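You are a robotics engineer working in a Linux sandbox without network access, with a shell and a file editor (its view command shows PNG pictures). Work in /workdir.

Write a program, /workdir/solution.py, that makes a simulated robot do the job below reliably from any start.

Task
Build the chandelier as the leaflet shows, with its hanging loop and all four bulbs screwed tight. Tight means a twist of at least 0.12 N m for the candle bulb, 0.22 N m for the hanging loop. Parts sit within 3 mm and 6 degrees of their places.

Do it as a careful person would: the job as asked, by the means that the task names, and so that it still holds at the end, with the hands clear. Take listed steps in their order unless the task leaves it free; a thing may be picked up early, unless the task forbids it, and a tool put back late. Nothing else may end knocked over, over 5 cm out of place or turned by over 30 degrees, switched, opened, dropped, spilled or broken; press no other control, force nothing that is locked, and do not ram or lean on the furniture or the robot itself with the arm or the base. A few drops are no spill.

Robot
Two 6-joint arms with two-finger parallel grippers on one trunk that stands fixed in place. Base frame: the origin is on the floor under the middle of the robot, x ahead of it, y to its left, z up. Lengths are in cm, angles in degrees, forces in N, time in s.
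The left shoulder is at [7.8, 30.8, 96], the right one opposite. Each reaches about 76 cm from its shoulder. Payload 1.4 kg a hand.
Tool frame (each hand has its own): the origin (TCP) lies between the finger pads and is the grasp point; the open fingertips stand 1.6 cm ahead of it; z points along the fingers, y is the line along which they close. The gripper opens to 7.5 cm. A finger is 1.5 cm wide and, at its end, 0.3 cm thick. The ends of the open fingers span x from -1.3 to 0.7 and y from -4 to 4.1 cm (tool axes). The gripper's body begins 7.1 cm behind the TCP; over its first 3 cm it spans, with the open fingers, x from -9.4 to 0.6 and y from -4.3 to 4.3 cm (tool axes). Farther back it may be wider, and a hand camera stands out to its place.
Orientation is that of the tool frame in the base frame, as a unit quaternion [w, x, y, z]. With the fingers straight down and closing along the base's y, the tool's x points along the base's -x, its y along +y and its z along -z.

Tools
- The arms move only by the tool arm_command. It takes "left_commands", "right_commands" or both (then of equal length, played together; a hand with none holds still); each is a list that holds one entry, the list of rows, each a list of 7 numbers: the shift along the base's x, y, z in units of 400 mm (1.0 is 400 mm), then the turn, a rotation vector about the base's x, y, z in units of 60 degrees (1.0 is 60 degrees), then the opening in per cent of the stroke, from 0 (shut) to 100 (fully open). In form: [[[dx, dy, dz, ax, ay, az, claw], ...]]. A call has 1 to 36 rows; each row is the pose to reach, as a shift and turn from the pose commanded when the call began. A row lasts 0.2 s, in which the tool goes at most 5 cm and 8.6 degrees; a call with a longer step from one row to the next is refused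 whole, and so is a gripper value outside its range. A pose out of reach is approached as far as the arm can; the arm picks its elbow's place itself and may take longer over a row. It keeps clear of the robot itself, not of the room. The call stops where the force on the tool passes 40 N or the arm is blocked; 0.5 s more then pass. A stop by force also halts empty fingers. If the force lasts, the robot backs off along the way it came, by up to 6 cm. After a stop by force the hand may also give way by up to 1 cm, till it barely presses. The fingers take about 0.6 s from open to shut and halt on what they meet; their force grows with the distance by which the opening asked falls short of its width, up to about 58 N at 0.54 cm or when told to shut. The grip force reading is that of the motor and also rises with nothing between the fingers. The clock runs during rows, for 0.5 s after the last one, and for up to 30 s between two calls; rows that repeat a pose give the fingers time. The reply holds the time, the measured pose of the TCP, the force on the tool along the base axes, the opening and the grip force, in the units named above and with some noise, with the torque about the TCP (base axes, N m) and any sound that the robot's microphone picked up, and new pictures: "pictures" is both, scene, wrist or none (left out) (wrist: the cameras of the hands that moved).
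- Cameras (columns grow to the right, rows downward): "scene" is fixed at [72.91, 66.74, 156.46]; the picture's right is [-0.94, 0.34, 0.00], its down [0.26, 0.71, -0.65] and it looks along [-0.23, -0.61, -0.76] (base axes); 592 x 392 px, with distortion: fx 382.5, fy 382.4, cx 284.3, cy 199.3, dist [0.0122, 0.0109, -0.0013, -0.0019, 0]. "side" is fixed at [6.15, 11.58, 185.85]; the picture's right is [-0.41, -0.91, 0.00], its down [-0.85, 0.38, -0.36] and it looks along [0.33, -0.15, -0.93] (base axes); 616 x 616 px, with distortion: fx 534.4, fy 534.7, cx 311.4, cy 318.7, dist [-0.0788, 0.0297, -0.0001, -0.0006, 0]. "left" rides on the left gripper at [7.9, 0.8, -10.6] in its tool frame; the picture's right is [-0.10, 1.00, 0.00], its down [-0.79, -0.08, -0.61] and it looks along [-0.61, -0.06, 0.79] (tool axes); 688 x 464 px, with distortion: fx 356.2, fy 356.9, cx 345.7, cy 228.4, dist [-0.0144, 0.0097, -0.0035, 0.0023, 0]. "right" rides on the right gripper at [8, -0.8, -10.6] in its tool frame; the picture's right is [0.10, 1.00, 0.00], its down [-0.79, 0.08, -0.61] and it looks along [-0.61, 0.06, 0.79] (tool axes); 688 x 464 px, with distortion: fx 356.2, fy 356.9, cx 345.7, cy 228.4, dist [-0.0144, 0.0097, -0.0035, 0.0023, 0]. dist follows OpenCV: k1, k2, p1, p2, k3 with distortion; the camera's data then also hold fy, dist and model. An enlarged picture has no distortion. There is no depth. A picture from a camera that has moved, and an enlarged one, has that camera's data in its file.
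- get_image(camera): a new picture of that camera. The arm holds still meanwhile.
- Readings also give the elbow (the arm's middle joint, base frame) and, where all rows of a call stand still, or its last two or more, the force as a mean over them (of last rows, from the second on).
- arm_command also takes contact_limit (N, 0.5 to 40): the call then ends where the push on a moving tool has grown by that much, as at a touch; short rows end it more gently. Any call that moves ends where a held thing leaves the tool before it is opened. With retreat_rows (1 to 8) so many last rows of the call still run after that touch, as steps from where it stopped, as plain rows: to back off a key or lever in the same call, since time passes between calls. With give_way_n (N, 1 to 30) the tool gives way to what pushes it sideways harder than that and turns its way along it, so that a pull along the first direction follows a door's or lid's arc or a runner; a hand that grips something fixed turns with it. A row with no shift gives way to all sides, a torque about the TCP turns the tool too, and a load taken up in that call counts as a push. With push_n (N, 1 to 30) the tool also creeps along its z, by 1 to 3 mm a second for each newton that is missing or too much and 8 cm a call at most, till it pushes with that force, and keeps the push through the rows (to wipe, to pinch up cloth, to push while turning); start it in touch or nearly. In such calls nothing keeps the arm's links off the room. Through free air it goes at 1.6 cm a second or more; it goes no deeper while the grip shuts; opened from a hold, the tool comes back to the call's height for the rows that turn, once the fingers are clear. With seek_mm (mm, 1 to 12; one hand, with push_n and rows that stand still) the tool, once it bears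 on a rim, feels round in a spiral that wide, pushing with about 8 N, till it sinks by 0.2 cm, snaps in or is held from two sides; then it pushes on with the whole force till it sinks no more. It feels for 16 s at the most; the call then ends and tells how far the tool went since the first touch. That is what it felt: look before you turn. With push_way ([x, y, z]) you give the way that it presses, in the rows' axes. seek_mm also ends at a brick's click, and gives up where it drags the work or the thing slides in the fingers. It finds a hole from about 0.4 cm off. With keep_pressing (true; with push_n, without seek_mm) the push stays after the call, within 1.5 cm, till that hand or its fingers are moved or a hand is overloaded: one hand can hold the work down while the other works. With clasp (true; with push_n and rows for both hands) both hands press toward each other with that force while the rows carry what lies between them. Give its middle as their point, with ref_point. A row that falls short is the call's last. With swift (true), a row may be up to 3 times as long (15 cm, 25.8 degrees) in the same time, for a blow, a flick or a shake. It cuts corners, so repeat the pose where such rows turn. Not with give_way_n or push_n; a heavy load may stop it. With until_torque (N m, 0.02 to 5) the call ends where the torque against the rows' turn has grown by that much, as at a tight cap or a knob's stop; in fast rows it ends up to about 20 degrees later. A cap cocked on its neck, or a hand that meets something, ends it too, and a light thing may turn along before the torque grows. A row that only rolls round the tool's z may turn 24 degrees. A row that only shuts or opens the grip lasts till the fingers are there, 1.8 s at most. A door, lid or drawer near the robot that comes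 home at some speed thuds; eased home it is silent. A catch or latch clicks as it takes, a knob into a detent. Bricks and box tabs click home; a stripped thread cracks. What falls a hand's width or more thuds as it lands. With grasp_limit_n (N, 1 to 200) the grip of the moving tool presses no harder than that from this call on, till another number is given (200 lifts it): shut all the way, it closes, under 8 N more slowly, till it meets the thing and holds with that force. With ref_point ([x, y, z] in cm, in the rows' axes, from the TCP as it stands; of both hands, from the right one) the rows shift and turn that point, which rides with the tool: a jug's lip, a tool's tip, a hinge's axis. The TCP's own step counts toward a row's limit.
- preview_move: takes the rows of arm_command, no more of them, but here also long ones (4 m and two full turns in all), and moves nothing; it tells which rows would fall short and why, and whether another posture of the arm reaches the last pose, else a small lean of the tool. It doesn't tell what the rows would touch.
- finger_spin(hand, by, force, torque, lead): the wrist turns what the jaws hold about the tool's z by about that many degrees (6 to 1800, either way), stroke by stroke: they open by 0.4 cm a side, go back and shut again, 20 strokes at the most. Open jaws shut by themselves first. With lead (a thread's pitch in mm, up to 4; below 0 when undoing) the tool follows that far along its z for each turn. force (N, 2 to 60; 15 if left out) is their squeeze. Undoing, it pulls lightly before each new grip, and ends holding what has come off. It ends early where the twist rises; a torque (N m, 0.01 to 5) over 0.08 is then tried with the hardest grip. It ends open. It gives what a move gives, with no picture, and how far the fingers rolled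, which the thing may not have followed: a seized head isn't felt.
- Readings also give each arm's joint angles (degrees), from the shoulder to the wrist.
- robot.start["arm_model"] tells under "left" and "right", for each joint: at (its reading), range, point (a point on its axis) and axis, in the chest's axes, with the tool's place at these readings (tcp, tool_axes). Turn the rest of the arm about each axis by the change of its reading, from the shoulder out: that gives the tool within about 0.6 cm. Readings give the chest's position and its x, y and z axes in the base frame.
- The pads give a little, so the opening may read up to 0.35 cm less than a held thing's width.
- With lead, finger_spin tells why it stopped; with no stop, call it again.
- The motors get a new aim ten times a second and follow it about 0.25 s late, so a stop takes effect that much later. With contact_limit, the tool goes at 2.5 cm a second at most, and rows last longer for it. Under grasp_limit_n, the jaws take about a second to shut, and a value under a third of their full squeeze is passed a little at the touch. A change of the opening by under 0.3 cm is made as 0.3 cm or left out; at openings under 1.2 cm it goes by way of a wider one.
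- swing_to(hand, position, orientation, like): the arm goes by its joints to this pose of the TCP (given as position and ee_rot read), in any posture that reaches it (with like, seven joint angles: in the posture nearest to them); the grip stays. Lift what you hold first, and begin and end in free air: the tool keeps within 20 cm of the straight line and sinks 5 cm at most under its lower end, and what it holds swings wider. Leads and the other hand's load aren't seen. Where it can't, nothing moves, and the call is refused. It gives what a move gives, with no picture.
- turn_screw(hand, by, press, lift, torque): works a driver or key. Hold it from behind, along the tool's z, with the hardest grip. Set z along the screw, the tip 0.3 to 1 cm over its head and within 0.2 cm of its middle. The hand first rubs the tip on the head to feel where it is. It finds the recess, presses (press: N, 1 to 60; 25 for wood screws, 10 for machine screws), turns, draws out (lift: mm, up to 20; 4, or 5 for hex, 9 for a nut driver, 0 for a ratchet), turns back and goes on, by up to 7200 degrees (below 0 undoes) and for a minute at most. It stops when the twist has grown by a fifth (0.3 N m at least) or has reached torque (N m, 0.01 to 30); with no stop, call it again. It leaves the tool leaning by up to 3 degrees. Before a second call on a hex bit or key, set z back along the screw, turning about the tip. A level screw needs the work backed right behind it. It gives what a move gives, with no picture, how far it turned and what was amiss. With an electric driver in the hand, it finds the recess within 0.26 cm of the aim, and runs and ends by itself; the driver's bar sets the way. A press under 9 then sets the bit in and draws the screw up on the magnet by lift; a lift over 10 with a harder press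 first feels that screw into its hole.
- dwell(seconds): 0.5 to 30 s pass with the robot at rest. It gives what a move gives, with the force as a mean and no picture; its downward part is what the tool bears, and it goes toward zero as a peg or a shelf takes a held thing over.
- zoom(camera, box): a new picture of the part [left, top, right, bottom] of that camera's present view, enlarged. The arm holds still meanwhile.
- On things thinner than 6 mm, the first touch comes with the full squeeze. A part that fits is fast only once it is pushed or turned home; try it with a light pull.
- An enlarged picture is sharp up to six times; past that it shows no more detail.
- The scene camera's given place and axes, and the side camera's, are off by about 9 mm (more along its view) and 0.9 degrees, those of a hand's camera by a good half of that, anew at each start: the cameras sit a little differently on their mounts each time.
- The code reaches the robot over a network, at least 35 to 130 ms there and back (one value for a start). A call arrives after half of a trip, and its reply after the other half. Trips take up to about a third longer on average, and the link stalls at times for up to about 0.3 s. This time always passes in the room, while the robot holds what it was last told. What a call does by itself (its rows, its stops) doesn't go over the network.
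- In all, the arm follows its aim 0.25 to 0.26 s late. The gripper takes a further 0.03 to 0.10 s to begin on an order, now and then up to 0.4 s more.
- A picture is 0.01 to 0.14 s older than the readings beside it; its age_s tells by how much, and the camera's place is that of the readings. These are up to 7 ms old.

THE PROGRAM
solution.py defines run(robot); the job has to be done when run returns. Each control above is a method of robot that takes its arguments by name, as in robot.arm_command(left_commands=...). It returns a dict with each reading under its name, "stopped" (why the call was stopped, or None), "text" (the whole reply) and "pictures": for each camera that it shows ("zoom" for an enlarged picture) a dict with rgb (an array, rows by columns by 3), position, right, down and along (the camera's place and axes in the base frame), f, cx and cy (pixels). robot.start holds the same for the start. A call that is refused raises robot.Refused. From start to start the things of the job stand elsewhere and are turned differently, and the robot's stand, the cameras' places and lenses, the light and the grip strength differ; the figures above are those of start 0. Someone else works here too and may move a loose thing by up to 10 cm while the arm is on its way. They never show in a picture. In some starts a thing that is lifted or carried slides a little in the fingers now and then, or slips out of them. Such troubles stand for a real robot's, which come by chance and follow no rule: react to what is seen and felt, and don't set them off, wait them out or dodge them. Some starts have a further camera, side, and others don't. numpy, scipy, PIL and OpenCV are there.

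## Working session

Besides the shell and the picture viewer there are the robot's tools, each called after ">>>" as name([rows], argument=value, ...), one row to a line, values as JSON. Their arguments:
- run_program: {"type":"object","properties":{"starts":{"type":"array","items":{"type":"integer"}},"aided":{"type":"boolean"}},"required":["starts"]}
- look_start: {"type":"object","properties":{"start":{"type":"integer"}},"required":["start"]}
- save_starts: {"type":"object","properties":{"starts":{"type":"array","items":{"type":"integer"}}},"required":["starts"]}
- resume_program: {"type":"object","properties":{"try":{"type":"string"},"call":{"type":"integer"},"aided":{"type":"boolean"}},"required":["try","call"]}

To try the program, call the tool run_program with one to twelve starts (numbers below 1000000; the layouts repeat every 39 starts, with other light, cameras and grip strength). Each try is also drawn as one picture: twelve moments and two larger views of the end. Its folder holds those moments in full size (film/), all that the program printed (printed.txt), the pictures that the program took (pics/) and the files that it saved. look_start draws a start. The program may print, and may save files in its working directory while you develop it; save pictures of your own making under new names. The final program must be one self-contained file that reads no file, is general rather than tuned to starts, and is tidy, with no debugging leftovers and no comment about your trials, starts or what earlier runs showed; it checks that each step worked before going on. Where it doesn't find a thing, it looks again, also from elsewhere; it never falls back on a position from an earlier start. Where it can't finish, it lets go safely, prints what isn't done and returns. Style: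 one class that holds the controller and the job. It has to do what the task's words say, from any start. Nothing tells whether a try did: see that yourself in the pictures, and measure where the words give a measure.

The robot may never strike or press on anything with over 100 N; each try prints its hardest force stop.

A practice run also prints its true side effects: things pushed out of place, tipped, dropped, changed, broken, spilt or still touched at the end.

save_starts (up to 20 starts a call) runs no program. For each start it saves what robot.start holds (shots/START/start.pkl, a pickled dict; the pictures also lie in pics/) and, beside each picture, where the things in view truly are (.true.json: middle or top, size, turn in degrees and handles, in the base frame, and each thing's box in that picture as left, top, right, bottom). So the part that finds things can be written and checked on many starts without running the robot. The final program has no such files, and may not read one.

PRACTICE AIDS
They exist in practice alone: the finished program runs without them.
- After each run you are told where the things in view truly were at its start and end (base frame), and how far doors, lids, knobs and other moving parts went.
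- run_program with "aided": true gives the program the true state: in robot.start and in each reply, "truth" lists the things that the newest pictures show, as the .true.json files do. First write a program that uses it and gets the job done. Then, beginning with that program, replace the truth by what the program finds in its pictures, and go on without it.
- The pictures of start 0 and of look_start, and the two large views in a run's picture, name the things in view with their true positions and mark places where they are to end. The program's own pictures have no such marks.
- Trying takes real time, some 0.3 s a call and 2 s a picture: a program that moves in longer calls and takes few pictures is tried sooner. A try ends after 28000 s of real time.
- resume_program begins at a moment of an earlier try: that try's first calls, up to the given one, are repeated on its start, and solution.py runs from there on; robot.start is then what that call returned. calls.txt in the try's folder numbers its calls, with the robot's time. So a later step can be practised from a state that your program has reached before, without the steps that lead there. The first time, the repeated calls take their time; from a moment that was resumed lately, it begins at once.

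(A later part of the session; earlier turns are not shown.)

```bash
cd /workdir; for d in runs/037_start*; do echo "== $d"; grep -e "-> twist" -e "-> screw" -e "-> inspect" $d/log.txt | cut -c1-150 | tail -30 | awk '{$1="";print}' | tr '\n' ';' | cut -c1-1200; echo; done; cat dev/sk.py | head -40
```

```text
== runs/037_start312
 1654.8 -> inspect 0.76 cpu 0.9; 1668.2 -> twist 0.00; 1670.7 -> twist 0.01; 1673.3 -> twist -0.02; 1675.1 -> twist -0.01; 1688.5 -> twist -0.02; 1691.1 -> twist 0.01; 1693.7 -> twist 0.00; 1695.5 -> twist 0.02; 1708.7 -> twist 0.05; 1711.3 -> twist 0.01; 1713.9 -> twist -0.04; 1715.7 -> twist 0.01; 1729.1 -> twist -0.02; 1731.7 -> twist -0.06; 1734.3 -> twist 0.00; 1736.0 -> twist -0.02; 1749.4 -> twist 0.00; 1751.2 -> twist 0.00; 1752.2 -> twist 0.01; 1753.2 -> twist 0.01; 1754.2 -> twist -0.01; 1755.3 -> twist 0.06; 1756.3 -> twist 0.12; 1757.1 -> twist 0.12; 1758.0 -> twist 0.14; 1758.8 -> twist 0.20; 1759.6 -> twist 0.31; 1765.8 -> screw True cpu 0.9; 1765.8 -> inspect -0.01;

== runs/037_start313
 1560.2 -> screw True cpu 1.0; 1560.2 -> inspect 0.10; 1603.1 -> inspect 0.98; 1621.1 -> twist -0.07; 1623.8 -> twist -0.02; 1626.3 -> twist -0.03; 1628.7 -> twist -0.02; 1642.6 -> twist -0.03; 1645.2 -> twist -0.01; 1647.8 -> twist -0.05; 1650.2 -> twist -0.05; 1664.0 -> twist -0.12; 1666.5 -> twist -0.04; 1669.2 -> twist -0.07; 1671.3 -> twist -0.03; 1684.9 -> twist -0.03; 1687.5 -> twist -0.01; 1690.0 -> twist -0.04; 1692.2 -> twist -0.03; 1704.2 -> twist -0.08; 1705.1 -> twist -0.10; 1706.0 -> twist -0.06; 1707.0 -> twist -0.07; 1708.0 -> twist 0.03; 1708.9 -> twist 0.04; 1709.9 -> twist 0.11; 1710.8 -> twist 0.37; 1711.6 -> twist 0.54; 1718.6 -> screw True cpu 1.4; 1718.6 -> inspect 0.09;

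== runs/037_start314
 1590.1 -> screw True cpu 1.0; 1590.1 -> inspect 0.18; 1666.1 -> inspect 0.77 cpu 0.5; 1682.2 -> twist -0.04; 1684.8 -> twist -0.03; 1687.0 -> twist -0.09; 1699.2 -> twist -0.05; 1701.8 -> twist -0.04; 1704.0 -> twist -0.02; 1716.2 -> twist -0.04; 1718.8 -> twist -0.03; 1721.0 -> twist 0.00; 1733.4 -> twist -0.02; 1736.0 -> twist -0.05; 1738.2 -> twist -0.02; 1750.5 -> twist -0.03; 1753.0 -> twist -0.04; 1755.2 -> twist 0.01; 1767.5 -> twist 0.00; 1769.2 -> twist 0.00; 1770.2 -> twist -0.05; 1771.2 -> twist -0.03; 1772.2 -> twist -0.07; 1773.2 -> twist -0.04; 1774.1 -> twist 0.04; 1775.1 -> twist 0.18; 1775.9 -> twist 0.24; 1776.7 -> twist 0.43; 1781.4 -> screw True cpu 1.0; 1781.4 -> inspect 0.16;

== runs/037_start315
 1586.3 -> screw True cpu 0.9; 1586.3 -> inspect 0.10; 1640.2 -> inspect 0.83; 1660.3 -> twist -0.01; 1662.9 -> twist -0.01; 1665.6 -> twist -0.02; 1667.9 -> twist 0.11; 1681.8 -> twist -0.04; 1684.5 -> twist -0.05; 1687.1 -> twist -0.06; 1689.3 -> twist 0.05; 1703.3 -> twist -0.04; 1706.0 -> twist 0.00; 1708.6 -> twist -0.08; 1710.9 -> twist 0.07; 1724.9 -> twist -0.06; 1727.5 -> twist -0.01; 1730.2 -> twist -0.05; 1732.4 -> twist 0.04; 1745.8 -> twist -0.04; 1746.8 -> twist -0.02; 1747.8 -> twist -0.04; 1748.9 -> twist -0.02; 1749.9 -> twist -0.03; 1751.0 -> twist 0.06; 1752.0 -> twist 0.12; 1752.9 -> twist 0.13; 1753.7 -> twist 0.29; 1759.8 -> screw True cpu 1.1; 1759.8 -> inspect 0.06;

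== runs/037_start316
 1676.4 -> inspect 0.08; 1766.8 -> inspect 0.89; 1788.3 -> twist -0.01; 1790.9 -> twist 0.00; 1793.5 -> twist -0.05; 1795.3 -> twist -0.02; 1809.1 -> twist -0.03; 1811.7 -> twist -0.01; 1814.3 -> twist 0.00; 1816.2 -> twist -0.04; 1829.9 -> twist 0.01; 1832.5 -> twist -0.02; 1835.1 -> twist -0.06; 1836.9 -> twist 0.00; 1850.7 -> twist 0.01; 1853.4 -> twist 0.01; 1856.0 -> twist -0.04; 1857.8 -> twist -0.03; 1871.3 -> twist 0.02; 1872.6 -> twist 0.00; 1873.6 -> twist -0.03; 1874.6 -> twist 0.01; 1875.7 -> twist -0.04; 1876.7 -> twist 0.00; 1877.7 -> twist 0.09; 1878.8 -> twist 0.12; 1879.6 -> twist 0.12; 1880.4 -> twist 0.39; 1886.0 -> screw True cpu 1.3; 1886.0 -> inspect -0.12;

== runs/037_start317
 1634.6 -> twist -0.01; 1637.3 -> twist 0.00; 1638.5 -> twist -0.10; 1650.0 -> twist 0.00; 1652.6 -> twist -0.05; 1653.8 -> twist -0.09; 1665.1 -> twist -0.05; 1667.7 -> twist -0.05; 1669.0 -> twist -0.07; 1680.3 -> twist -0.02; 1682.9 -> twist -0.06; 1684.2 -> twist -0.15; 1695.5 -> twist -0.05; 1698.1 -> twist -0.04; 1699.3 -> twist -0.09; 1710.6 -> twist -0.07; 1713.2 -> twist -0.02; 1714.4 -> twist -0.03; 1725.7 -> twist -0.08; 1728.3 -> twist -0.09; 1729.3 -> twist -0.03; 1730.3 -> twist -0.04; 1731.3 -> twist -0.01; 1740.8 -> twist 0.00; 1741.8 -> twist 0.09; 1742.9 -> twist 0.15; 1743.7 -> twist 0.30; 1744.5 -> twist 0.38; 1750.2 -> screw True cpu 0.9; 1750.2 -> inspect -0.00;

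== runs/037_start318
 1562.4 -> twist 0.33; 1567.7 -> screw True cpu 1.0; 1567.7 -> inspect 0.09 cpu 0.5; 1612.1 -> inspect 0.85; 1629.7 -> twist 0.00; 1632.3 -> twist 0.00; 1634.8 -> twist -0.04; 1636.8 -> twist -0.02; 1651.6 -> twist -0.03; 1654.2 -> twist 0.00; 1656.8 -> twist -0.01; 1658.8 -> twist -0.02; 1672.4 -> twist -0.03; 1675.0 -> twist -0.05; 1677.6 -> twist -0.01; 1679.5 -> twist -0.01; 1693.0 -> twist -0.02; 1695.6 -> twist 0.02; 1698.2 -> twist -0.05; 1700.2 -> twist -0.05; 1714.2 -> twist -0.04; 1715.2 -> twist -0.03; 1716.4 -> twist -0.04; 1717.3 -> twist -0.01; 1718.3 -> twist 0.01; 1719.4 -> twist 0.07; 1720.3 -> twist 0.12; 1721.1 -> twist 0.33; 1729.0 -> screw True cpu 0.8; 1729.0 -> inspect 0.14;

== runs/037_start319
 1706.6 -> screw True cpu 0.9; 1706.6 -> inspect 0.10; 1753.6 -> inspect 0.88 cpu 0.6; 1772.5 -> twist 0.02; 1775.1 -> twist 0.04; 1777.8 -> twist 0.00; 1780.0 -> twist -0.01; 1794.1 -> twist -0.03; 1796.8 -> twist -0.01; 1799.5 -> twist -0.01; 1801.7 -> twist 0.00; 1815.7 -> twist -0.05; 1818.3 -> twist -0.03; 1821.0 -> twist -0.04; 1823.2 -> twist 0.00; 1837.5 -> twist -0.04; 1840.2 -> twist 0.00; 1842.8 -> twist 0.01; 1845.0 -> twist -0.03; 1858.4 -> twist -0.06; 1859.5 -> twist -0.03; 1860.5 -> twist -0.04; 1861.5 -> twist 0.00; 1862.6 -> twist 0.02; 1863.6 -> twist 0.13; 1864.4 -> twist 0.08; 1865.5 -> twist 0.15; 1866.3 -> twist 0.43; 1874.3 -> screw True cpu 1.1; 1874.3 -> inspect 0.14;

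== runs/037_start320
 1664.0 -> twist -0.01; 1666.5 -> twist -0.02; 1667.8 -> twist -0.07; 1679.0 -> twist -0.04; 1681.6 -> twist -0.01; 1682.9 -> twist -0.04; 1694.5 -> twist -0.06; 1697.2 -> twist -0.05; 1698.3 -> twist -0.01; 1709.4 -> twist 0.02; 1712.0 -> twist -0.02; 1713.2 -> twist -0.05; 1724.3 -> twist -0.02; 1726.9 -> twist -0.01; 1728.0 -> twist -0.07; 1739.3 -> twist 0.03; 1741.9 -> twist -0.04; 1743.3 -> twist -0.09; 1754.4 -> twist 0.00; 1756.6 -> twist -0.02; 1757.5 -> twist -0.01; 1758.5 -> twist -0.03; 1759.8 -> twist -0.01; 1769.3 -> twist 0.01; 1770.3 -> twist 0.07; 1771.3 -> twist 0.13; 1772.1 -> twist 0.29; 1772.9 -> twist 0.35; 1778.9 -> screw True cpu 1.3; 1778.9 -> inspect 0.05;

== runs/037_start321
 1627.3 -> inspect 0.19; 1671.8 -> inspect 0.64 cpu 0.8; 1685.1 -> twist -0.06; 1687.7 -> twist -0.02; 1689.3 -> twist -0.05; 1700.8 -> twist -0.03; 1703.4 -> twist -0.02; 1705.0 -> twist -0.04; 1716.4 -> twist -0.05; 1719.1 -> twist 0.01; 1720.7 -> twist -0.04; 1732.1 -> twist 0.00; 1734.7 -> twist -0.03; 1736.3 -> twist 0.01; 1747.8 -> twist -0.03; 1750.4 -> twist -0.02; 1752.0 -> twist -0.04; 1763.4 -> twist -0.02; 1766.0 -> twist -0.03; 1767.5 -> twist -0.05; 1778.9 -> twist -0.02; 1779.9 -> twist -0.04; 1780.9 -> twist -0.02; 1781.9 -> twist -0.01; 1782.9 -> twist 0.08; 1783.9 -> twist 0.07; 1785.1 -> twist 0.14; 1785.9 -> twist 0.38; 1791.7 -> screw True cpu 0.9; 1791.7 -> inspect -0.10;

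== runs/037_start334
 1796.9 -> inspect -0.13 cpu 0.7; 1877.1 -> inspect 0.63 cpu 1.4; 1895.9 -> twist 0.01; 1898.5 -> twist 0.02; 1901.1 -> twist 0.02; 1903.0 -> twist 0.03; 1916.5 -> twist -0.06; 1919.0 -> twist -0.06; 1921.6 -> twist 0.00; 1923.6 -> twist -0.01; 1937.2 -> twist -0.05; 1939.8 -> twist -0.01; 1942.4 -> twist 0.00; 1944.3 -> twist -0.02; 1957.9 -> twist -0.04; 1960.6 -> twist 0.01; 1963.2 -> twist 0.00; 1965.1 -> twist -0.05; 1978.5 -> twist -0.01; 1979.5 -> twist -0.02; 1980.5 -> twist -0.04; 1981.4 -> twist -0.04; 1982.4 -> twist 0.04; 1983.4 -> twist 0.15; 1984.1 -> twist 0.14; 1984.9 -> twist 0.17; 1985.7 -> twist 0.22; 1986.4 -> twist 0.39; 1994.1 -> screw True cpu 1.0; 1998.5 -> inspect -0.03 cpu 0.8;

== runs/037_start338
 1591.7 -> twist -0.05; 1594.3 -> twist 0.01; 1595.5 -> twist -0.02; 1606.5 -> twist -0.08; 1609.0 -> twist -0.06; 1610.2 -> twist -0.06; 1621.3 -> twist -0.01; 1624.0 -> twist -0.05; 1625.1 -> twist -0.05; 1636.0 -> twist -0.02; 1638.6 -> twist -0.06; 1639.7 -> twist 0.01; 1650.9 -> twist -0.03; 1653.4 -> twist -0.06; 1654.5 -> twist -0.04; 1665.9 -> twist 0.03; 1668.4 -> twist 0.00; 1669.6 -> twist -0.04; 1680.5 -> twist -0.05; 1682.7 -> twist -0.06; 1683.6 -> twist -0.07; 1684.5 -> twist -0.05; 1685.5 -> twist -0.02; 1695.3 -> twist 0.04; 1696.2 -> twist 0.12; 1697.0 -> twist 0.10; 1698.1 -> twist 0.35; 1698.9 -> twist 0.42; 1705.5 -> screw True cpu 1.2; 1705.5 -> inspect -0.15;

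import sys,glob,re
import numpy as np
for d in sorted(sum((glob.glob(f'/workdir/runs/{a}_*') for a in sys.argv[1:]),[])):
    L=open(d+'/log.txt').read().split('\n');cur=None;state=0
    for l in L:
        w=l.split()
        if len(w)<3: continue
        m=re.search(r'-> choose \{cost=\S+ item=(\w+)@.*hand=(\w).* tilt (\d+) yaw (\S+)>',l)
        if m: hand=m[2]+m[3]
        if w[2]=='feel_socket':
            if state: print(out,'FAIL')
            out=f'{d[-11:]} {w[0]} {hand}';state=1;tips=[]
        elif state==1 and w[2]=='tip':
            t=[round(float(v)*100) for v in re.findall(r'-?\d+\.\d*',l.split('tip')[1])];tips.append(t)
            if not press: out=out.split(' rim')[0]+f' rim {t[0]},{t[1]},{t[2]} |';rim=t[2]
            else: out+=f' {t[0]},{t[1]},({rim-t[2]})'
        elif w[2]=='.': press='F[' in l and (state==1 and (len(tips)>0) and not re.search(r'F\[-0\.  -0\.  -1\.2\]',l))
        elif state and w[2]=='!': out+=' !'+' '.join(w[3:])[:24]
        elif '-> feel_socket' in l: state=2;out+=' OK'
        elif state==2 and w[2]=='fit' and w[3]=='height_of': out+=f' r{w[4]}'
        elif state==2 and ('-> height_of' in l or '-> inspect' in l or 'PRINT' in l or w[2]=='screw'): print(out,w[-1]);state=0
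```

```bash
cd /workdir; cat src/k_skills.py
```

```text
    # ------------------------------------------------------------ handling

    def close_on(self, plan):
        """Go to a thing, see that it is still there, and close the fingers on it."""
        hand, item, arm = plan.hand, plan.item, self.arms[plan.hand]
        before = item.frame
        self.travel(hand, raised(before @ plan.grasp, hover_over(item)), plan.opening)
        if not self.sight_loose(self.look(hand), item):
            raise Setback(f"the {item.kind.name} is not where it was")
        if is_round(item.kind, item.frame):
            item.frame = pose(item.frame[:3, 3], before[:3, :3])
        change = gap(item.frame @ plan.grasp, before @ plan.grasp)
        if length(change[:3]) > 1.2 or length(change[3:]) > 8:
            raise Setback(f"the {item.kind.name} has moved")
        goal = item.frame @ plan.grasp
        self.glide(hand, raised(goal, 1.5))
        self.glide(hand, goal, 0.5)
        miss = gap(self.tool(hand), goal)
        if length(miss[:2]) > 0.25 or miss[2] > 0.25:
            self.glide(hand, goal, 0.5)
        if self.tool(hand)[2, 3] > goal[2, 3] + 0.6:
            raise Setback(f"the fingers do not get down beside the {item.kind.name}")
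        held = inverse(self.tool(hand)) @ item.frame
        if abs(self.grip(hand, 0.0, item.kind.squeeze) - grasps_of(item.kind).width + 0.1) > 0.45:
            self.grip(hand, plan.opening)
            raise Setback(f"the fingers have missed the {item.kind.name}")
        arm.item, arm.held = item, pose(-Y * carry(held, item.kind.grips[0][0])[1]) @ held

    def take(self, plan):
        """Pick a part up, and note how to put it back."""
        hand, item, place = plan.hand, plan.item, plan.item.seat
        self.close_on(plan)
        self.arms[hand].source = Record(hand=hand, item=item, grasp=plan.grasp, opening=plan.opening, goal=item.frame,
                                        holder=item.holder, seat=place, yaw=0.0, drop=0.0)
        item.holder = item.seat = None
        height = item.frame[2, 3] + hover_over(item) + 3.0 * (item.kind is ARM)
        if place:
            place.part, place.done = None, False
            self.rock(hand, raised(item.frame, place.mouth + 0.4), NO_FORCE)
        self.rise(hand, height - item.frame[2, 3])

    def let_go(self, hand, widest=STROKE):
        """Open the fingers a little and rise clear of the thing."""
        arm = self.arms[hand]
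        item, arm.item = arm.item, None
        self.grip(hand, min(widest, girth(item.kind, item.frame) + 1.2))
        self.rise(hand, hover_over(item))

    def set_down(self, plan):
        """Carry the held part to its goal on the table or in a holder."""
        hand, item = plan.hand, plan.item
        self.travel(hand, raised(plan.goal @ plan.grasp, 4.0))
        self.sight_held(hand, [self.look(hand)])
        goal = straight = self.tool_for(hand, plan.goal)
        if np.isinf(self.stand_costs(hand, goal[None], (0, 2), grasps_of(item.kind).width, self.others(item), -0.3))[0]:
            goal = plan.goal @ plan.grasp
            goal = raised(goal, max(0, TABLE - carry(goal @ self.arms[hand].held, item.shape.skin)[:, 2].min()))
        self.glide(hand, raised(goal, 2.0 if plan.holder else 0.6))
        if plan.holder and goal is straight:
            self.rock(hand, plan.goal)
        else:
            self.glide(hand, raised(goal, -0.15), 0.25, force=-0.8 * Z)
        item.frame, item.holder = plan.goal, plan.holder
        try:
            self.let_go(hand, plan.opening)
        finally:
            item.frame = plan.goal
        self.sight_loose(self.look(hand), item)

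    def tool_for(self, hand, frame):
        """The tool's pose that puts the held thing at a pose; a round one may be turned about its own axis."""
        arm = self.arms[hand]
        tool = frame @ inverse(arm.held)
        if arm.item.kind is ARM or arm.item.kind.period and not is_upright(frame):
            return tool
        now = self.tool(hand) @ arm.held
        return pose(frame[:3, 3], swing(now[:3, 2], frame[:3, 2]) @ now[:3, :3]) @ inverse(arm.held)

    def slide_hub(self, plan):
        """Slide the hub over the table with the hand taking about half of its weight."""
        hand, arm = plan.hand, self.arms[plan.hand]
        self.close_on(plan)
        goal = plan.goal @ inverse(arm.held)
        pull = 6 * Z + 2 * unit(gap(goal, self.tool(hand))[:3] * (1, 1, 0))
        try:
            self.follow(hand, [self.joints(hand)], 6 * Z, 0.6)
            for _ in range(3):
                self.glide(hand, goal, 1.0, force=pull, stride=1.2)
                miss = gap(goal, self.tool(hand))[:3] * (1, 1, 0)
                if length(miss) < 0.7:
                    break
                pull = 6 * Z + pull * (1, 1, 0) * 0.6 + np.minimum(1.5 * length(miss), 3) * unit(miss)
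        finally:
            arm.item = None
            self.hub.frame = pose(np.r_[self.hub.frame[:2, 3], TABLE], turn(Z * heading(self.hub.frame[:3, 0])))
            self.release(hand, 4.0)
        self.rise(hand, 6.0)
        self.find_chandelier()

    def rake(self, item):
        """Draw a part to where it can be taken, with the shut fingers pressed on its top."""
        plan = self.choose_rake(item)
        if np.isinf(plan.cost):
            raise Setback(f"no hand can move the {item.kind.name}")
        hand, before = plan.hand, middle_of(item)
        self.travel(hand, raised(plan.tool, 3.0), 0.0)
        self.glide(hand, plan.tool, 0.5)
        try:
            self.glide(hand, raised(plan.tool, -0.3), 0.2, force=-2 * Z)
            self.glide(hand, pose(plan.pull - 0.3 * Z) @ plan.tool, 0.4, force=0.3 * plan.pull - 2 * Z)
        finally:
            item.frame = pose((gap(self.tool(hand), plan.tool)[:3]) * (1, 1, 0)) @ item.frame
        self.rise(hand, 5.0)
        view = self.look_at(middle_of(item), 26)
        if view and self.sight_loose(view, item) and length(middle_of(item) - before) < 1.0:
            raise Setback(f"the {item.kind.name} has not gone along")

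    def aim_at(self, hand, place):
        """Look at the held part and its seat together. Returns the seat's pose as this hand sees it."""
        item, base = self.arms[hand].item, self.base_of(place)
        mouth = carry(raised(self.seat_pose(place), place.mouth), place.kind.tip)
        views = [self.look(hand), self.look(hand, (mouth + middle_of(item)) / 2, 6.5 if place.kind is ARM else 5.0)]
        if not self.sight_held(hand, views):
            raise Setback(f"the {item.kind.name} does not sit in the hand as it should")
        frame = self.sight_base(views, base, mouth)
        if frame is None:
            self.seats_in_doubt = True
            raise Setback(f"the seat of the {item.kind.name} is not where it was")
        frame = pose((frame @ place.frame)[:3, 3], turn(Z * heading(frame[:3, 0])) @ place.frame[:3, :3])
        self.check_room(hand, self.tool_for(hand, raised(frame, place.mouth - 0.5)))
        return frame

    def check_room(self, hand, tool):
        """A part that has turned in the fingers may need a pose for which the arm has no room."""
        arm = self.arms[hand]
        joints = readings_for(hand, tool[None], arm.errors)
        if self.rooms(hand, joints, hand_balls(0.0)[-len(BODY_BALLS):], self.others(arm.item)).min() < -0.3:
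            raise Setback(f"there is no room to fit the {arm.item.kind.name} as it is held")

    def tipped(self, hand, frame, lean, shift):
        """The tool's pose that puts the held part at a pose, leant about its tip by a vector (degrees) and shifted."""
        tip = carry(frame, self.arms[hand].item.kind.tip)
        return pose(tip + shift, turn(np.cross(Z, lean))) @ pose(-tip) @ self.tool_for(hand, frame)

    def tip_from(self, hand, frame):
        """How far the held part's tip is from where it would be with the part at a pose."""
        item = self.arms[hand].item
        return carry(item.frame, item.kind.tip) - carry(frame, item.kind.tip)

    def best_way(self, hand, mouth, ways, costs):
        """The way across a mouth along which the hand sweeps the held part best, and the part's lean for it."""
        item = self.arms[hand].item
        leans = ways * (TIPPING if item.kind.peg else -TIPPING)
        tools = np.array([self.tipped(hand, mouth, lean, 0.5 * Z) for lean in leans])
        best = self.stand_costs(hand, tools, [0], grasps_of(item.kind).width, self.others(item), -0.5, costs).argmin()
        return ways[best], leans[best]

    def touch_down(self, hand, mouth, way, lean, short, depth):
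        """Set the leant part on the mouth of its seat, short of the middle. Returns the height of its tip there."""
        for _ in range(3):
            self.glide(hand, self.tipped(hand, mouth, lean, 0.5 * Z - short * way), 0.3)
            self.glide(hand, self.tipped(hand, mouth, lean, -depth * Z - short * way), 0.2, force=-1.2 * Z)
            touch = self.tip_from(hand, mouth)
            if touch[2] < -0.6 or abs(touch @ np.cross(Z, way)) < 0.15 and abs(touch @ way + short) < 0.2:
                break
        return touch[2]

    def feel_in(self, hand, place, attempt):
        """Tip the held part, set it on the mouth of its seat short of the middle, and sweep it on while righting it.

        Its low edge dips in and so leads it to the middle. Returns the seat's pose if the part has sunk in."""
        mouth = raised(self.aim_at(hand, place), place.mouth)
        outward = unit((mouth[:3, 3] - foot(hand)) * (1, 1, 0))
        ways = about(2, np.arange(45, 360, 90)) @ mouth[:3, 0] if place.kind is ARM else about(2, YAWS[::3]) @ outward
        way, lean = self.best_way(hand, mouth, ways, 3 * np.abs(ways @ outward) + attempt * self.random.uniform(0, 2, len(ways)))
        self.glide(hand, self.tipped(hand, mouth, lean, Z - 0.25 * way), 0.6)
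        mouth = raised(self.aim_at(hand, place), place.mouth)
        self.touch_down(hand, mouth, way, lean, 0.25, 0.2)
        leant, ahead, depth, push = (np.interp(range(16), (0, 5, 12, 15), values) for values in SWEEP)
        tools = np.array([self.tipped(hand, mouth, a * lean, b * way - c * Z) for a, b, c in zip(leant, ahead, depth)])
        self.follow(hand, self.readings(hand, tools), push[:, None] * way - 1.2 * Z)
        end = self.tip_from(hand, mouth)
        if end[2] < -0.45 and length(end[:2]) < (0.9 if place.kind is ARM and end[2] < -0.6 else 0.45):
            return pose(end * (1, 1, 0) - place.mouth * Z) @ mouth
        return None

    def press(self, hand, mouth, lean, shift, push):
        """Press the leant part lightly toward a place at its seat's mouth. Returns where its tip has got to.

        A jolt as the thread takes may stop the arm, which then goes on."""
        tool = self.tipped(hand, mouth, lean, shift)
        self.check_room(hand, tool)
        try:
            self.glide(hand, tool, 0.1, force=push - 1.2 * Z)
        except Setback:
            self.glide(hand, tool, 0.1, force=push - 1.2 * Z)
        return self.tip_from(hand, mouth)

    def feel_socket(self, hand, place, attempt):
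        """Set the held bulb's pin on the rim of its socket and move it across, step by step, till it drops in.

        It moves along the camera's line of sight, where the aim is least sure. Returns the seat's pose if the pin
        has sunk to where the thread begins; beside the socket it would sink further."""
        over = self.tool_for(hand, raised(self.seat_pose(place), place.mouth + HOVER))
        ahead = unit(np.cross(over[:3, 1], Z))
        ahead *= np.copysign(1, ahead @ over[:3, :3] @ (0.3, 0, 1))
        self.glide(hand, self.choose_lookout(hand, place, over, ahead), 0.8)
        mouth = raised(self.aim_at(hand, place), place.mouth)
        self.glide(hand, over, 0.8)
        mouth = pose((0.0, 0.0, 0.25, -0.25, 0.0)[attempt] * np.cross(Z, ahead)) @ mouth
        way, lean = self.best_way(hand, mouth, np.array([ahead, -ahead]), np.roll((0.0, 5.0), attempt))
        rim = self.touch_down(hand, mouth, way, lean, 0.6, 0.45)
        if rim < -0.5:
            return None
        for along in (-0.25, 0.0, 0.25, 0.55):
            entry = self.press(hand, mouth, lean, along * way + (rim - 0.3) * Z, 0.8 * way)
            if entry[2] < rim - 0.22:
                break
        bottom = entry * (1, 1, 0) + (rim - 0.8) * Z
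        depth = rim - self.press(hand, mouth, 0 * lean, bottom, NO_FORCE)[2]
        if max(rim - entry[2], depth) < 0.22 or depth > 0.92:
            return None
        depth += self.right_bulb(hand, mouth)
        tip = self.tip_from(hand, mouth)
        if depth < 0.52:
            with contextlib.suppress(Setback):
                self.rock(hand, pose(tip - 0.4 * Z) @ mouth, -1.5 * Z)
            depth += tip[2] - self.tip_from(hand, mouth)[2]
            tip = self.tip_from(hand, mouth)
        if 0.45 < depth < 1.0 and length(tip[:2]) < 0.8:
            return pose(tip * (1, 1, 0) - place.mouth * Z) @ mouth
        return None

    def right_bulb(self, hand, mouth):
        """Look whether the held bulb has got cocked in its socket, and right it. Returns how far it has sunk by that."""
        arm, sunk = self.arms[hand], 0.0
        for _ in range(3):
            held = arm.held
            self.sight_held(hand, [self.look(hand, middle_of(arm.item), 6.0)])
            if not 3 < np.degrees(length(arm.item.frame[:2, 2])) < 16:
                arm.held, arm.item.frame = held, self.tool(hand) @ held
                break
            tip = self.tip_from(hand, mouth)
            sunk += tip[2] - self.press(hand, mouth, np.zeros(3), tip - 0.4 * Z, NO_FORCE)[2]
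        return sunk

    def rock(self, hand, frame, force=-2.5 * Z):
        """Take the held part up or down to a pose, rocking it less and less so that it does not bind."""
        height = self.tip_from(hand, frame)[2]
        shares = np.linspace(1, 0, 20)
        leans = about(2, 1080 * shares) @ X * 2.0 * np.minimum(2 * shares, 1)[:, None]
        tools = [self.tipped(hand, frame, lean, height * max(2 * share - 1, 0) * Z) for lean, share in zip(leans, shares)]
        self.follow(hand, self.readings(hand, np.array(tools)), force)

    def lower(self, hand, place, goal):
        """Take a part that has entered its seat on down to a pose. Returns whether it may be let go there."""
        if not place.thread and place.kind is not ARM:
            self.glide(hand, self.tool_for(hand, goal), 0.8, force=-0.5 * Z)
        for _ in range(2):
            if self.tip_from(hand, goal)[2] > 0.4:
                self.rock(hand, goal)
        miss = self.tip_from(hand, goal)
        return miss[2] < 0.6 and length(miss[:2]) < 0.6 if place.kind is ARM else miss[2] < 0.6 + place.mouth / 2

    def insert(self, plan):
        """Bring the held part to its seat and let it go there."""
        hand, place, item = plan.hand, plan.seat, plan.item
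        turned = pose(axes=turn(Z * plan.yaw))
        self.travel(hand, raised(self.seat_pose(place) @ turned @ plan.grasp, place.mouth + HOVER))
        for attempt in range(5):
            frame = (self.feel_socket if place.kind is BULB else self.feel_in)(hand, place, attempt)
            if frame is not None and self.lower(hand, place, raised(frame, plan.drop)):
                break
            self.draw_back(hand)
        else:
            self.seats_in_doubt = True
            raise Setback(f"the {place.kind.name} does not go onto its seat")
        axes = frame[:3, :3] if place.kind is ARM else turn(Z * heading(item.frame[:3, 0]))
        self.follow(hand, [self.joints(hand)], -0.5 * Z, 0.3)
        try:
            self.let_go(hand)
        finally:
            item.frame = pose(self.seat_pose(place)[:3, 3] + plan.drop * bool(place.thread) * Z, axes)
            item.seat, place.part, place.turned = place, item, 0.0

    def twist(self, hand):
        """The torque (N m) that holds the hand back in a clockwise turn, beyond its own friction."""
        return self.state[hand + "_torque"][2] - WRIST_DRAG

    def circle(self, plan, item, yaw, force=None):
        """Take the hand round the axis of a standing part to a yaw."""
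        yaws = np.linspace(plan.yaw, yaw, int(abs(yaw - plan.yaw) / 7) + 2)[1:]
        tools, plan.yaw = turning_tools(item.kind, item.frame, yaws, plan.tilt), yaw
        self.follow(plan.hand, readings_for(plan.hand, tools, self.arms[plan.hand].errors), force)

    def stroke(self, plan, item):
        """Grip a part on its thread and turn it as far as the hand can. Returns whether it has got tight.

        As it comes home the steps get smaller, and the hand presses so that the table holds the chandelier."""
        hand, place, thread = plan.hand, item.seat, item.seat.thread
        floor = self.seat_pose(place)[2, 3]
        try:
            if self.grip(hand, 0.0, thread.squeeze) < item.kind.grips[0][2] - 0.8:
                raise Setback(f"the fingers have missed the {item.kind.name}")
            while plan.yaw > plan.low:
                step = min(plan.yaw - plan.low, 4 if plan.firm else np.clip(thread.home - 60 - place.turned, 10, 65))
                sink = np.clip(item.frame[2, 3] - floor, 0, step / 360 * thread.pitch)
                item.frame = raised(spun(item.frame, item.frame[:3, 3], -step), -sink)
                place.turned += step
                self.circle(plan, item, plan.yaw - step, -(50 if plan.firm else 25) * thread.twist * Z)
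                twist = self.twist(hand)
                plan.firm = plan.firm + 1 if twist > 0.11 else 0
                if plan.firm > 1 and twist > thread.twist + max(0.06, 0.28 - 0.04 * plan.firm):
                    return True
            return False
        finally:
            self.release(hand, plan.opening)

    def screw(self, item):
        """Turn a part that stands on its thread, stroke by stroke. Returns whether it has got tight."""
        plan, place = self.choose_strokes(item.kind, item.frame, self.others(item)), item.seat
        if np.isinf(plan.cost):
            raise Setback(f"no hand can turn the {item.kind.name}")
        plan.yaw, plan.firm, limit, tight = plan.entry, 0, place.turned + 2100, False
        self.travel(plan.hand, raised(turning_tools(item.kind, item.frame, plan.yaw, plan.tilt), 4.5), plan.opening)
        if self.height_of(self.look(plan.hand), item) is None and self.setbacks < 2:
            raise Setback(f"the {item.kind.name} does not show on its thread")
        self.glide(plan.hand, turning_tools(item.kind, item.frame, plan.yaw, plan.tilt), 0.8)
        while not tight and place.turned < limit:
            start = plan.high - ((plan.high - heading(item.frame[:3, 0])) % 180 if item.kind.period else 0)
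            self.circle(plan, item, start if start > plan.low + 15 else plan.high)
            tight = self.stroke(plan, item)
        self.circle(plan, item, plan.entry)
        self.rise(plan.hand, 5.5)
        return tight
```

```bash
cd /workdir; cat src/l_job.py src/f_map.py
```

```text
    # ------------------------------------------------------------ the steps

    def set_aside(self, item, places, site, reserved=()):
        plan = self.choose_spot(item, places, site, reserved)
        if np.isfinite(plan.cost):
            self.take(plan)
            self.set_down(plan)
            return
        view = self.look_at(middle_of(item), 26)
        if view and not self.sight_loose(view, item):
            raise Setback(f"the {item.kind.name} is not where it was")
        if np.isfinite(self.ease(item, self.others(item))) and not self.setbacks:
            raise Setback(f"there is no better place for the {item.kind.name}")
        self.rake(item)

    def in_the_way(self, site, lane):
        """The loose parts that lie where the chandelier is to stand or pass, or that would be out of reach beside it."""
        whole, found = self.built(site), []
        for step in self.steps[1:]:
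            then = self.built(site, step[0].kind)
            for item in self.loose(step[0].kind):
                touches = max(overlap(item, other) for other in then + whole[:5] + lane) > -1.0
                if not touches and length(middle_of(item) - site[:3, 3]) < 31:
                    rest = [other for other in self.others(item) if other is not self.hub and other.kind is not ARM]
                    ease, fixed = self.ease(item, rest), [other for other in rest if not other.kind.grips]
                    touches = self.ease(item, rest + then) > ease + 3.5 or np.isinf(ease) and np.isinf(self.ease(item, fixed))
                if touches:
                    found.append((item, step))
        return found

    def make_room(self):
        """One move toward a hub that stands at its site with nothing in the way. Once it has an arm, it stays."""
        if not self.comb([HUB, ARM], np.array([35.0, 0.0, TABLE])):
            raise Setback("the hub or an arm is not to be found")
        self.hub = next(item for item in self.things if item.kind is HUB)
        if len(self.group()) > 1:
            self.site = Record(cost=0.0, frame=self.hub.frame, start=self.hub.frame, stays=True)
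        site = self.site = self.site if self.site and self.site.start is self.hub.frame else self.choose_site()
        if np.isinf(site.cost):
            raise Setback("there is no room to build the chandelier")
        count = 0 if site.stays else int(length(site.frame[:3, 3] - self.hub.frame[:3, 3]) / 2) + 2
        lane = [thing(HUB, pose(place)) for place in np.linspace(self.hub.frame[:3, 3], site.frame[:3, 3], count)[1:]]
        blocking = self.in_the_way(site.frame, lane)
        if blocking:
            costs = [self.ease(item, self.others(item)) + self.setbacks * self.random.uniform(0, 4) for item, _ in blocking]
            self.set_aside(*blocking[int(np.argmin(costs))], site.frame, lane)
        elif not site.stays:
            self.slide_hub(self.choose_slide(site.frame))
        else:
            self.cleared = self.hub.frame

    def has_room(self):
        """Whether the hub stands about where room was made for it."""
        return self.cleared is not None and length(gap(self.hub.frame, self.cleared) / (3, 3, 3, 90, 90, 15)) < 1

    def loose(self, sort):
        return [item for item in self.things if item.kind is sort and not item.seat]

    def mount(self, step):
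        """One move toward a finished step: fetch a part and fit it, or see a fitted one home. Returns whether all is done.

        An arm that no hand can turn far enough for its seat gets there by way of another seat."""
        sort = step[0].kind
        if self.seats_in_doubt:
            self.find_seats()
        if all(place.done or not place.part for place in step):
            if sort is ARM and not self.has_room():
                self.make_room()
                return False
            if not self.loose(sort) and not self.comb([sort], self.hub.frame[:3, 3], True):
                raise Setback(f"the next {sort.name} is not to be found")
            empty, fitted = [place for place in step if not place.part], [place.part for place in step if place.part]
            plan = self.choose(self.loose(sort), empty)
            if sort is ARM and fitted and plan.cost > 10 + 3 * self.setbacks:
                plan = min(plan, self.choose(fitted, empty), key=lambda plan: plan.cost)
            if np.isinf(plan.cost):
                self.set_aside(plan.item, [plan.seat], self.hub.frame)
                return False
            self.take(plan)
            self.insert(plan)
            plan.seat.effort = plan.cost + 3
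        self.finish(next(place for place in step if place.part and not place.done))
        return all(place.done for place in step)

    def finish(self, place):
        """See that the part on a seat is there and home, and screw it tight if it has a thread."""
        item, name = place.part, place.kind.name
        height = self.inspect(item, item.frame[2, 3] - self.seat_pose(place)[2, 3])
        if height is None:
            self.forget(item)
            if self.comb([item.kind], middle_of(item), True):
                place.part = None
                raise Setback(f"the {name} has fallen off its seat")
            self.things.append(item)
        self.draw_back(min(SIDE, key=lambda hand: self.arms[hand].parked))
        place.tries += 1
        if place.thread:
            tight = self.screw(item)
            if not place.base:
                self.find_chandelier()
            height = self.inspect(item)
            if not tight and (height or 0) > 0.5:
                item.seat = place.part = None
            if not tight or (height or 0) > 0.3 and place.tries < 2:
                raise Setback(f"the {name} is not tight on its seat")
        elif (height or 0) > 0.15 + 0.1 * place.tries and np.isfinite(self.ease(item, self.others(item))):
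            item.seat = place.part = None
            raise Setback(f"the {name} has stuck above its place")
        place.done, place.seen = True, height is not None

    def recover(self):
        """Get the hands empty and clear: a held part goes back to where it was, and one that has fallen is looked for."""
        for hand, arm in self.arms.items():
            item = arm.item
            if item and self.grip(hand, 0.0, item.kind.squeeze) < 0.4:
                arm.item = None
                self.forget(item)
            self.draw_back(hand)
            if arm.item:
                (self.insert if arm.source.seat else self.set_down)(arm.source)
            elif item:
                self.comb([item.kind], middle_of(item), True)

    def persist(self, move, moves):
        """Repeat a move till it tells that its work is done, recovering from setbacks. Returns whether it has got there."""
        for _ in range(moves):
            try:
                self.recover()
                done, self.setbacks = move(), 0
                if done:
                    return True
            except Setback as trouble:
                print(f"Setback: {trouble}.")
                self.setbacks += 1
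                if self.setbacks > 6:
                    break
        return False

    def leave(self):
        """Put down what is still held and take the hands away."""
        self.recover()
        for hand in SIDE:
            self.park(hand)
        return True

    def build(self):
        going = self.hub or self.persist(self.survey, 3)
        for step in self.steps:
            going = going and (all(place.done for place in step) or self.persist(functools.partial(self.mount, step), 45))
        self.setbacks = 0
        self.persist(self.leave, 4)
        faults = [f"{place.kind.name} not {'seen in its place' if place.done else 'fitted'}"
                  for step in self.steps for place in step if not (place.done and place.seen)]
        print(f"Not done: {', '.join(faults)}." if faults else "The chandelier is built.")


def run(robot):
    Builder(robot).build()
# ---------------------------------------------------------------- finding things

SLACK = np.array([0.05, 0.05, 0.05, 0.08, 0.08, 0.08])
TILE = 16.0


def camera_pose(hand, joints, errors, play):
    return true_tool(hand, joints, errors, play) @ nudge(MOUNT[hand], errors[15:])


def camera_slopes(view, errors):
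    """The camera's pose for a view by the arm's errors, and how it changes with each of them."""
    frame = camera_pose(view.hand, view.joints, errors, view.play)
    changed = [camera_pose(view.hand, view.joints, errors + 1e-3 * step, view.play) for step in np.eye(len(errors))]
    turns = np.array(changed)[:, :3, :3] @ frame[:3, :3].T
    shifts = np.array(changed)[:, :3, 3] - frame[:3, 3]
    return frame, np.c_[shifts, np.degrees(turns[:, (2, 0, 1), (1, 2, 0)])].T / 1e-3


def block_view(view, things):
    """Tell a view what may hide things from it."""
    view.blockers = [Record(shape=hand_shape(view.opening), frame=view.frame @ inverse(view.mount))] + list(things)


def register(view, things, covariance):
    """Move a view's camera, as far as its covariance allows, till the known things lie on their edges."""
    block_view(view, things)
    drawings = [(item, outline(view, item.shape, item.frame, item)) for item in things]
    if sum(len(drawn.pixels) for _, drawn in drawings) < 30:
        return
    points = np.vstack([carry(item.frame, drawn.points) for item, drawn in drawings])
    drawn = Record(pixels=project(view, points)[0], across=np.vstack([drawn.across for _, drawn in drawings]))
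    start, prior = view.frame, np.linalg.inv(covariance)

    def pull_toward(offset, weight):
        lever = -leverage(view, points, drawn.across, view.frame[:3, 3])
        weighted = lever.T * weight
        step = np.linalg.solve(prior + weighted @ lever, weighted @ offset - prior @ gap(view.frame, start))
        view.frame = nudge(view.frame, step)
        drawn.pixels = project(view, points)[0]

    lever = leverage(view, points, drawn.across, start[:3, 3])
    reach = np.clip(4 * np.sqrt(((lever @ covariance) * lever).sum(1).mean()), 14, 90)
    shrink, centre, choices = 3 if reach > 30 else 2, drawn.pixels.mean(0), []
    for angle in np.arange(-int(reach / 18), int(reach / 18) + 1) * 1.6:
        spin = turn(Z * angle)[:2, :2]
        turned = Record(pixels=(drawn.pixels - centre) @ spin.T + centre, across=drawn.across @ spin.T)
        shift, score = slide(view, turned, reach, shrink)
        choices.append((score, turned.pixels + shift))
    target = max(choices, key=lambda choice: choice[0])[1]
    for _ in range(2):
        pull_toward(((target - drawn.pixels) * drawn.across).sum(1), 5 / len(points))
    for pixels in (9, 7, 6, 5, 4, 4, 3, 3, 2, 2):
        offset, weight = snap(view, drawn, pixels)
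        pull_toward(offset, weight / pixels ** 2)


def trace(view, things, play=0):
    """Note in a view where it shows the edges of the things, and how well; each may be off by play pixels."""
    block_view(view, things)
    view.traces = []
    for item in things:
        drawn = outline(view, item.shape, item.frame, item)
        if drawn.share > 0.15 and len(drawn.pixels) >= 12 and drawn.scale > 4.5:
            if play:
                drawn.pixels += slide(view, drawn, play, 1)[0]
            offset, weight = snap(view, drawn, 2.5)
            view.traces.append(Record(item=item, points=drawn.points, across=drawn.across, weight=weight,
                                      lines=(drawn.pixels * drawn.across).sum(1) + offset,
                                      support=support(view, drawn), share=drawn.share * min(1, drawn.scale / 9)))


def rate(views, things):
    """Rate each thing by the support that it has over the views."""
    for item in things:
        traces = [(t.support, t.share) for view in views for t in view.traces if t.item is item]
        supports, shares = np.reshape(traces, (-1, 2)).T
        item.sightings = shares.sum()
        item.rating = supports @ shares / (shares.sum() + 0.05)


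def adjust(views, things, errors, rounds=3):
    """Bring the arms' errors, the views' cameras and the things' places into agreement with the traced edges.

    Returns the covariance of each arm's errors."""
    count = len(ERROR_MEAN)
    arms = {hand: np.arange(count) + count * k for k, hand in enumerate(SIDE)}
    places = {id(item): 2 * count + 6 * len(views) + 3 * k + np.arange(3) for k, item in enumerate(things)}
    size = 2 * count + 6 * len(views) + 3 * len(things)
    for later in range(rounds):
        stiffness, pull = np.eye(size) * 1e-2, np.zeros(size)

        def add(index, lever, weight, miss):
            stiffness[np.ix_(index, index)] += (lever.T * weight) @ lever
            pull[index] += (lever.T * weight) @ miss

        for hand, index in arms.items():
            add(index, np.eye(count), ERROR_SPREAD ** -2, ERROR_MEAN - errors[hand])
        for k, view in enumerate(views):
            camera = 2 * count + 6 * k + np.arange(6)
            expected, slopes = camera_slopes(view, errors[view.hand])
            miss = gap(view.frame, expected)
            doubt = 1 + np.mean((miss / SLACK) ** 2) / 4 * (later > 0)
            add(np.r_[arms[view.hand], camera], np.c_[slopes, -np.eye(6)], SLACK ** -2 / doubt, miss)
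            for t in view.traces:
                if id(t.item) in places and t.support > 0.15:
                    points = carry(t.item.frame, t.points)
                    miss = t.lines - (project(view, points)[0] * t.across).sum(1)
                    own = leverage(view, points, t.across, t.item.frame[:3, 3])[:, (0, 1, 5)]
                    own[:, 2] *= not is_round(t.item.kind, t.item.frame)
                    weight = t.weight * min(1, 40 / len(points)) / (1 + (miss / 1.5) ** 2)
                    lever = np.c_[-leverage(view, points, t.across, view.frame[:3, 3]), own]
                    add(np.r_[camera, places[id(t.item)]], lever, weight, miss)
        step = np.linalg.solve(stiffness, pull)
        for hand, index in arms.items():
            errors[hand] = errors[hand] + step[index]
        for k, view in enumerate(views):
            view.frame = nudge(view.frame, step[2 * count + 6 * k:][:6])
        for item in things:
            x, y, yaw = step[places[id(item)]]
            item.frame = nudge(item.frame, np.array([x, y, 0, 0, 0, yaw]))
    held = np.linalg.inv(stiffness[:size - 3 * len(things), :size - 3 * len(things)])
    return {hand: held[np.ix_(index, index)] for hand, index in arms.items()}


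def open_field(view):
    """A view's edges at about five pixels a cm, without those on or next to its blockers."""
    shrink = 2 if view.frame[2, 3] > TABLE + 26 else 3
    field = edge_field(view, shrink)
    v, u = np.mgrid[0:view.size[1]:6, 0:view.size[0]:6] + 2.5
    rays = np.c_[(np.c_[u.ravel(), v.ravel()] - view.centre) / view.f, np.ones(u.size)]
    free = in_sight(view, carry(view.frame, rays * 150), border=-6).reshape(u.shape).astype(np.float32)
    free = cv2.resize(cv2.erode(free, np.ones((3, 3))), None, fx=6 / shrink, fy=6 / shrink)
    return field * free[:field.shape[0], :field.shape[1], None], shrink


def wood_share(view, points):
    """The share of the points in a view's picture that lie on the table's colour."""
    pixels = project(view, points[in_sight(view, points)])[0]
    return sample(wood(view), pixels[None] / 4).mean() if len(pixels) > 3 else 0.0


def looks_right(view, item):
    """Whether a thing has the table around it and the lightness of its kind, or is too hidden to tell."""
    drawn = outline(view, item.shape, item.frame, item)
    if drawn.share < 0.4:
        return True
    around = ring(item.shape.radius + 2, 0, 24)[:, :3] + np.r_[middle_of(item)[:2], TABLE]
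    light = tones(view)[..., 0]
    table = np.median(light[2::4, 2::4][wood(view)[:light.shape[0] // 4, :light.shape[1] // 4] > 0.5])
    inside = np.median(sample(light, (drawn.pixels - 0.3 * drawn.scale * drawn.across)[None]))
    return wood_share(view, around) > 0.25 and item.kind.tone[0] < inside / table < item.kind.tone[1]


def floor_grid(reach):
    return np.mgrid[-reach:reach:0.5, -reach:reach:0.5, 0:1].reshape(3, -1).T


def likeliest(fields, shape, frames, shifts):
    """The three best places among the shifts of a shape's poses, and their support in some (view, field, shrink)."""
    sums = np.array([sum(np.array(evidence(*field, shape, frame, shifts)) for field in fields) for frame in frames])
    scores = sums[:, 0] / (sums[:, 1] + 0.3) * (sums[:, 1] > 0.45)
    for _ in range(3):
        turned, shifted = np.unravel_index(scores.argmax(), scores.shape)
        yield pose(shifts[shifted]) @ frames[turned], scores[turned, shifted]
        scores[:, np.linalg.norm(shifts - shifts[shifted], axis=1) < 2.5] = 0


def guesses(views, things, wanted, centres, least):
    """Likely poses for the wanted (kind, rest) pairs in the tiles around the centres, where no known thing is."""
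    fields = [open_field(view) for view in views]
    busy = [cv2.GaussianBlur(field[..., 0], (0, 0), 6) for field, _ in fields]
    grid, found = floor_grid(TILE / 2), []
    for centre in centres:
        centre = np.r_[centre[:2], TABLE]
        useful, worth = [], np.zeros(len(grid), bool)
        for view, (field, shrink), edges in zip(views, fields, busy):
            ray = centre - view.frame[:3, 3]
            pixels = project(view, centre + grid + 1.5 * Z)[0][None]
            lively = sample(edges, pixels / shrink, cv2.BORDER_CONSTANT)[0] > 0.06
            on_wood = sample(wood(view), pixels / 4, cv2.BORDER_CONSTANT).mean()
            if length(ray) < 66 and -ray[2] > 0.5 * length(ray) and lively.any() and on_wood > 0.1:
                useful.append((on_wood / length(ray), view, field, shrink))
                worth |= lively
        useful = [entry[1:] for entry in sorted(useful, key=lambda entry: -entry[0])[:4]]
        worth &= (clearances((centre + grid + Z)[:, None], np.zeros(1), things) > 0.9).all(1)
        for sort, rest in wanted if worth.any() else ():
            span = sort.yaws or (0, sort.period if is_upright(rest) else 360)
            yaws = [0] if is_round(sort, rest) else np.arange(*span, min(15, 45 / sort.shape.radius))
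            frames = [pose(centre, turn(Z * yaw)) @ rest for yaw in yaws]
            for frame, score in likeliest(useful, sort.shape, frames, grid[worth]):
                if score > least:
                    found.append(thing(sort, frame))
                    found[-1].rating = score
    return found


def views_of(views, item, count=4):
    """The nearest views that show a thing."""
    good = [view for view in views if in_sight(view, carry(item.frame, item.shape.skin[::3]), item).mean() > 0.3]
    return sorted(good, key=lambda view: length(view.frame[:3, 3] - middle_of(item)))[:count]


def polish(views, item, spread=ON_TABLE, play=0.0):
    """Fit a thing closely. It is also tried turned and, if it lies on its side, shifted and end for end."""
    frames = [item.frame]
    if item.kind is HUB and rating_of(views, item.shape, item.frame, item)[1] > 0.5:
        frames += [spun(item.frame, middle_of(item), angle) for angle in (-36, -24, -12, 12, 24, 36)]
    if item.kind is FULL_RACK:
        frames += [item.frame @ pose(Y * shift) for shift in (-RACK_PITCH, RACK_PITCH)]
    if not is_upright(item.frame) and item.kind.yaws is None:
        along = unit(item.frame[:3, 2] * (1, 1, 0))
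        frames += [pose(along * shift) @ spun(item.frame, middle_of(item), angle)
                   for angle, shift in ((-12, 0), (12, 0), (0, -0.8), (0, 0.8), (180, -0.4), (180, 0.4))]
    item.frame, item.rating, item.sightings = best_fit(views, item.shape, frames, spread, COARSE + FINE[3:6], item, play=play)


def discover(views, things, wanted, centres, least):
    """Things of the wanted (kind, rest) pairs that the views show besides the known ones, the best first."""
    for view in views:
        block_view(view, things)
    rough = sorted(guesses(views, things, wanted, centres, 0.45 * least), key=lambda item: -item.rating)
    if any(sort is BULB for sort, _ in wanted):
        rough += [thing(BULB, raised(block.frame @ hole, BLOCK_TOP - PIN), block)
                  for block in things if block.kind is BLOCK for hole in BLOCK_HOLES]
    if any(sort is ARM for sort, _ in wanted):
        rough += [thing(ARM, rack.frame @ place, rack) for rack in things if rack.kind is RACK for place in RACK_PLACES]
    found = []
    for item in rough:
        good = views_of(views, item)
        if good and (item.holder or sum(other.kind is item.kind for other, _ in found) < item.kind.count + 2):
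            item.frame, item.rating, item.sightings = best_fit(good, item.shape, [item.frame], ON_TABLE, COARSE)
            if item.rating * min(1, item.sightings / 0.8) > 0.75 * least:
                polish(good, item)
            if item.rating * min(1, item.sightings / 0.8) > least and looks_right(good[0], item):
                found.append((item, good))
    kept = []
    for item, good in sorted(found, key=lambda entry: -entry[0].rating * entry[0].shape.radius ** 0.2):
        for view in good:
            block_view(view, list(things) + kept)
        apart = all(overlap(item, other) < 0.35 for other in list(things) + kept)
        if apart and rating_of(good, item.shape, item.frame)[1] > 0.65 * item.sightings:
            kept.append(item)
    return kept


def wood_votes(views, points):
    """For a grid of points: 1 where the views show wood, -1 where they show something else, 0 where unseen."""
    votes = np.zeros(points.shape[:2])
    for view in views:
        seen = in_sight(view, points.reshape(-1, 3)).reshape(votes.shape)
        votes += seen * (2 * sample(wood(view), project(view, points)[0] / 4 - 0.375) - 1)
    return np.clip(votes, -1, 1)


def table_bounds(views):
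    """The near edge and the two ends of the table."""
    xs, ys = np.arange(8.0, 56.0), np.arange(-90.0, 90.0)
    votes = wood_votes(views, np.dstack([*np.meshgrid(xs, ys, indexing="ij"), np.full((len(xs), len(ys)), TABLE)])) - 0.05
    along = np.cumsum(votes[xs > 30].sum(0))
    right, left = along[ys < 0].argmin(), (ys < 0).sum() + along[ys >= 0].argmax()
    near = np.cumsum(votes[:, right:left].sum(1)).argmin()
    return Record(near=xs[near] + 0.5, right=ys[right] + 0.5, left=ys[left] + 0.5, top=TABLE)


def find_leaflet(views, things):
    """The leaflet, if it shows. Its edges give its plane, and the wood beside it gives its two ends."""
    centres = [(x, y) for x in (58, 58 + TILE) for y in np.arange(-1.5, 2) * TILE]
    found = discover(views, things, [(LEAFLET, LEAFLET.rests[0])], centres, 0.2)[:1]
    for leaflet in found:
        for view in views:
            block_view(view, things)
        shifts = np.arange(-45, 45.1, 0.5)
        votes = wood_votes(views, carry(leaflet.frame, [[(0, y, z) for y in shifts] for z in (1, 2, 3)])).sum(0)
        leaflet.frame = leaflet.frame @ pose(Y * shifts[np.convolve(votes, np.ones(4 * 21 + 1), "same").argmin()])
        polish(views_of(views, leaflet), leaflet, play=0.8)
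    return found
```

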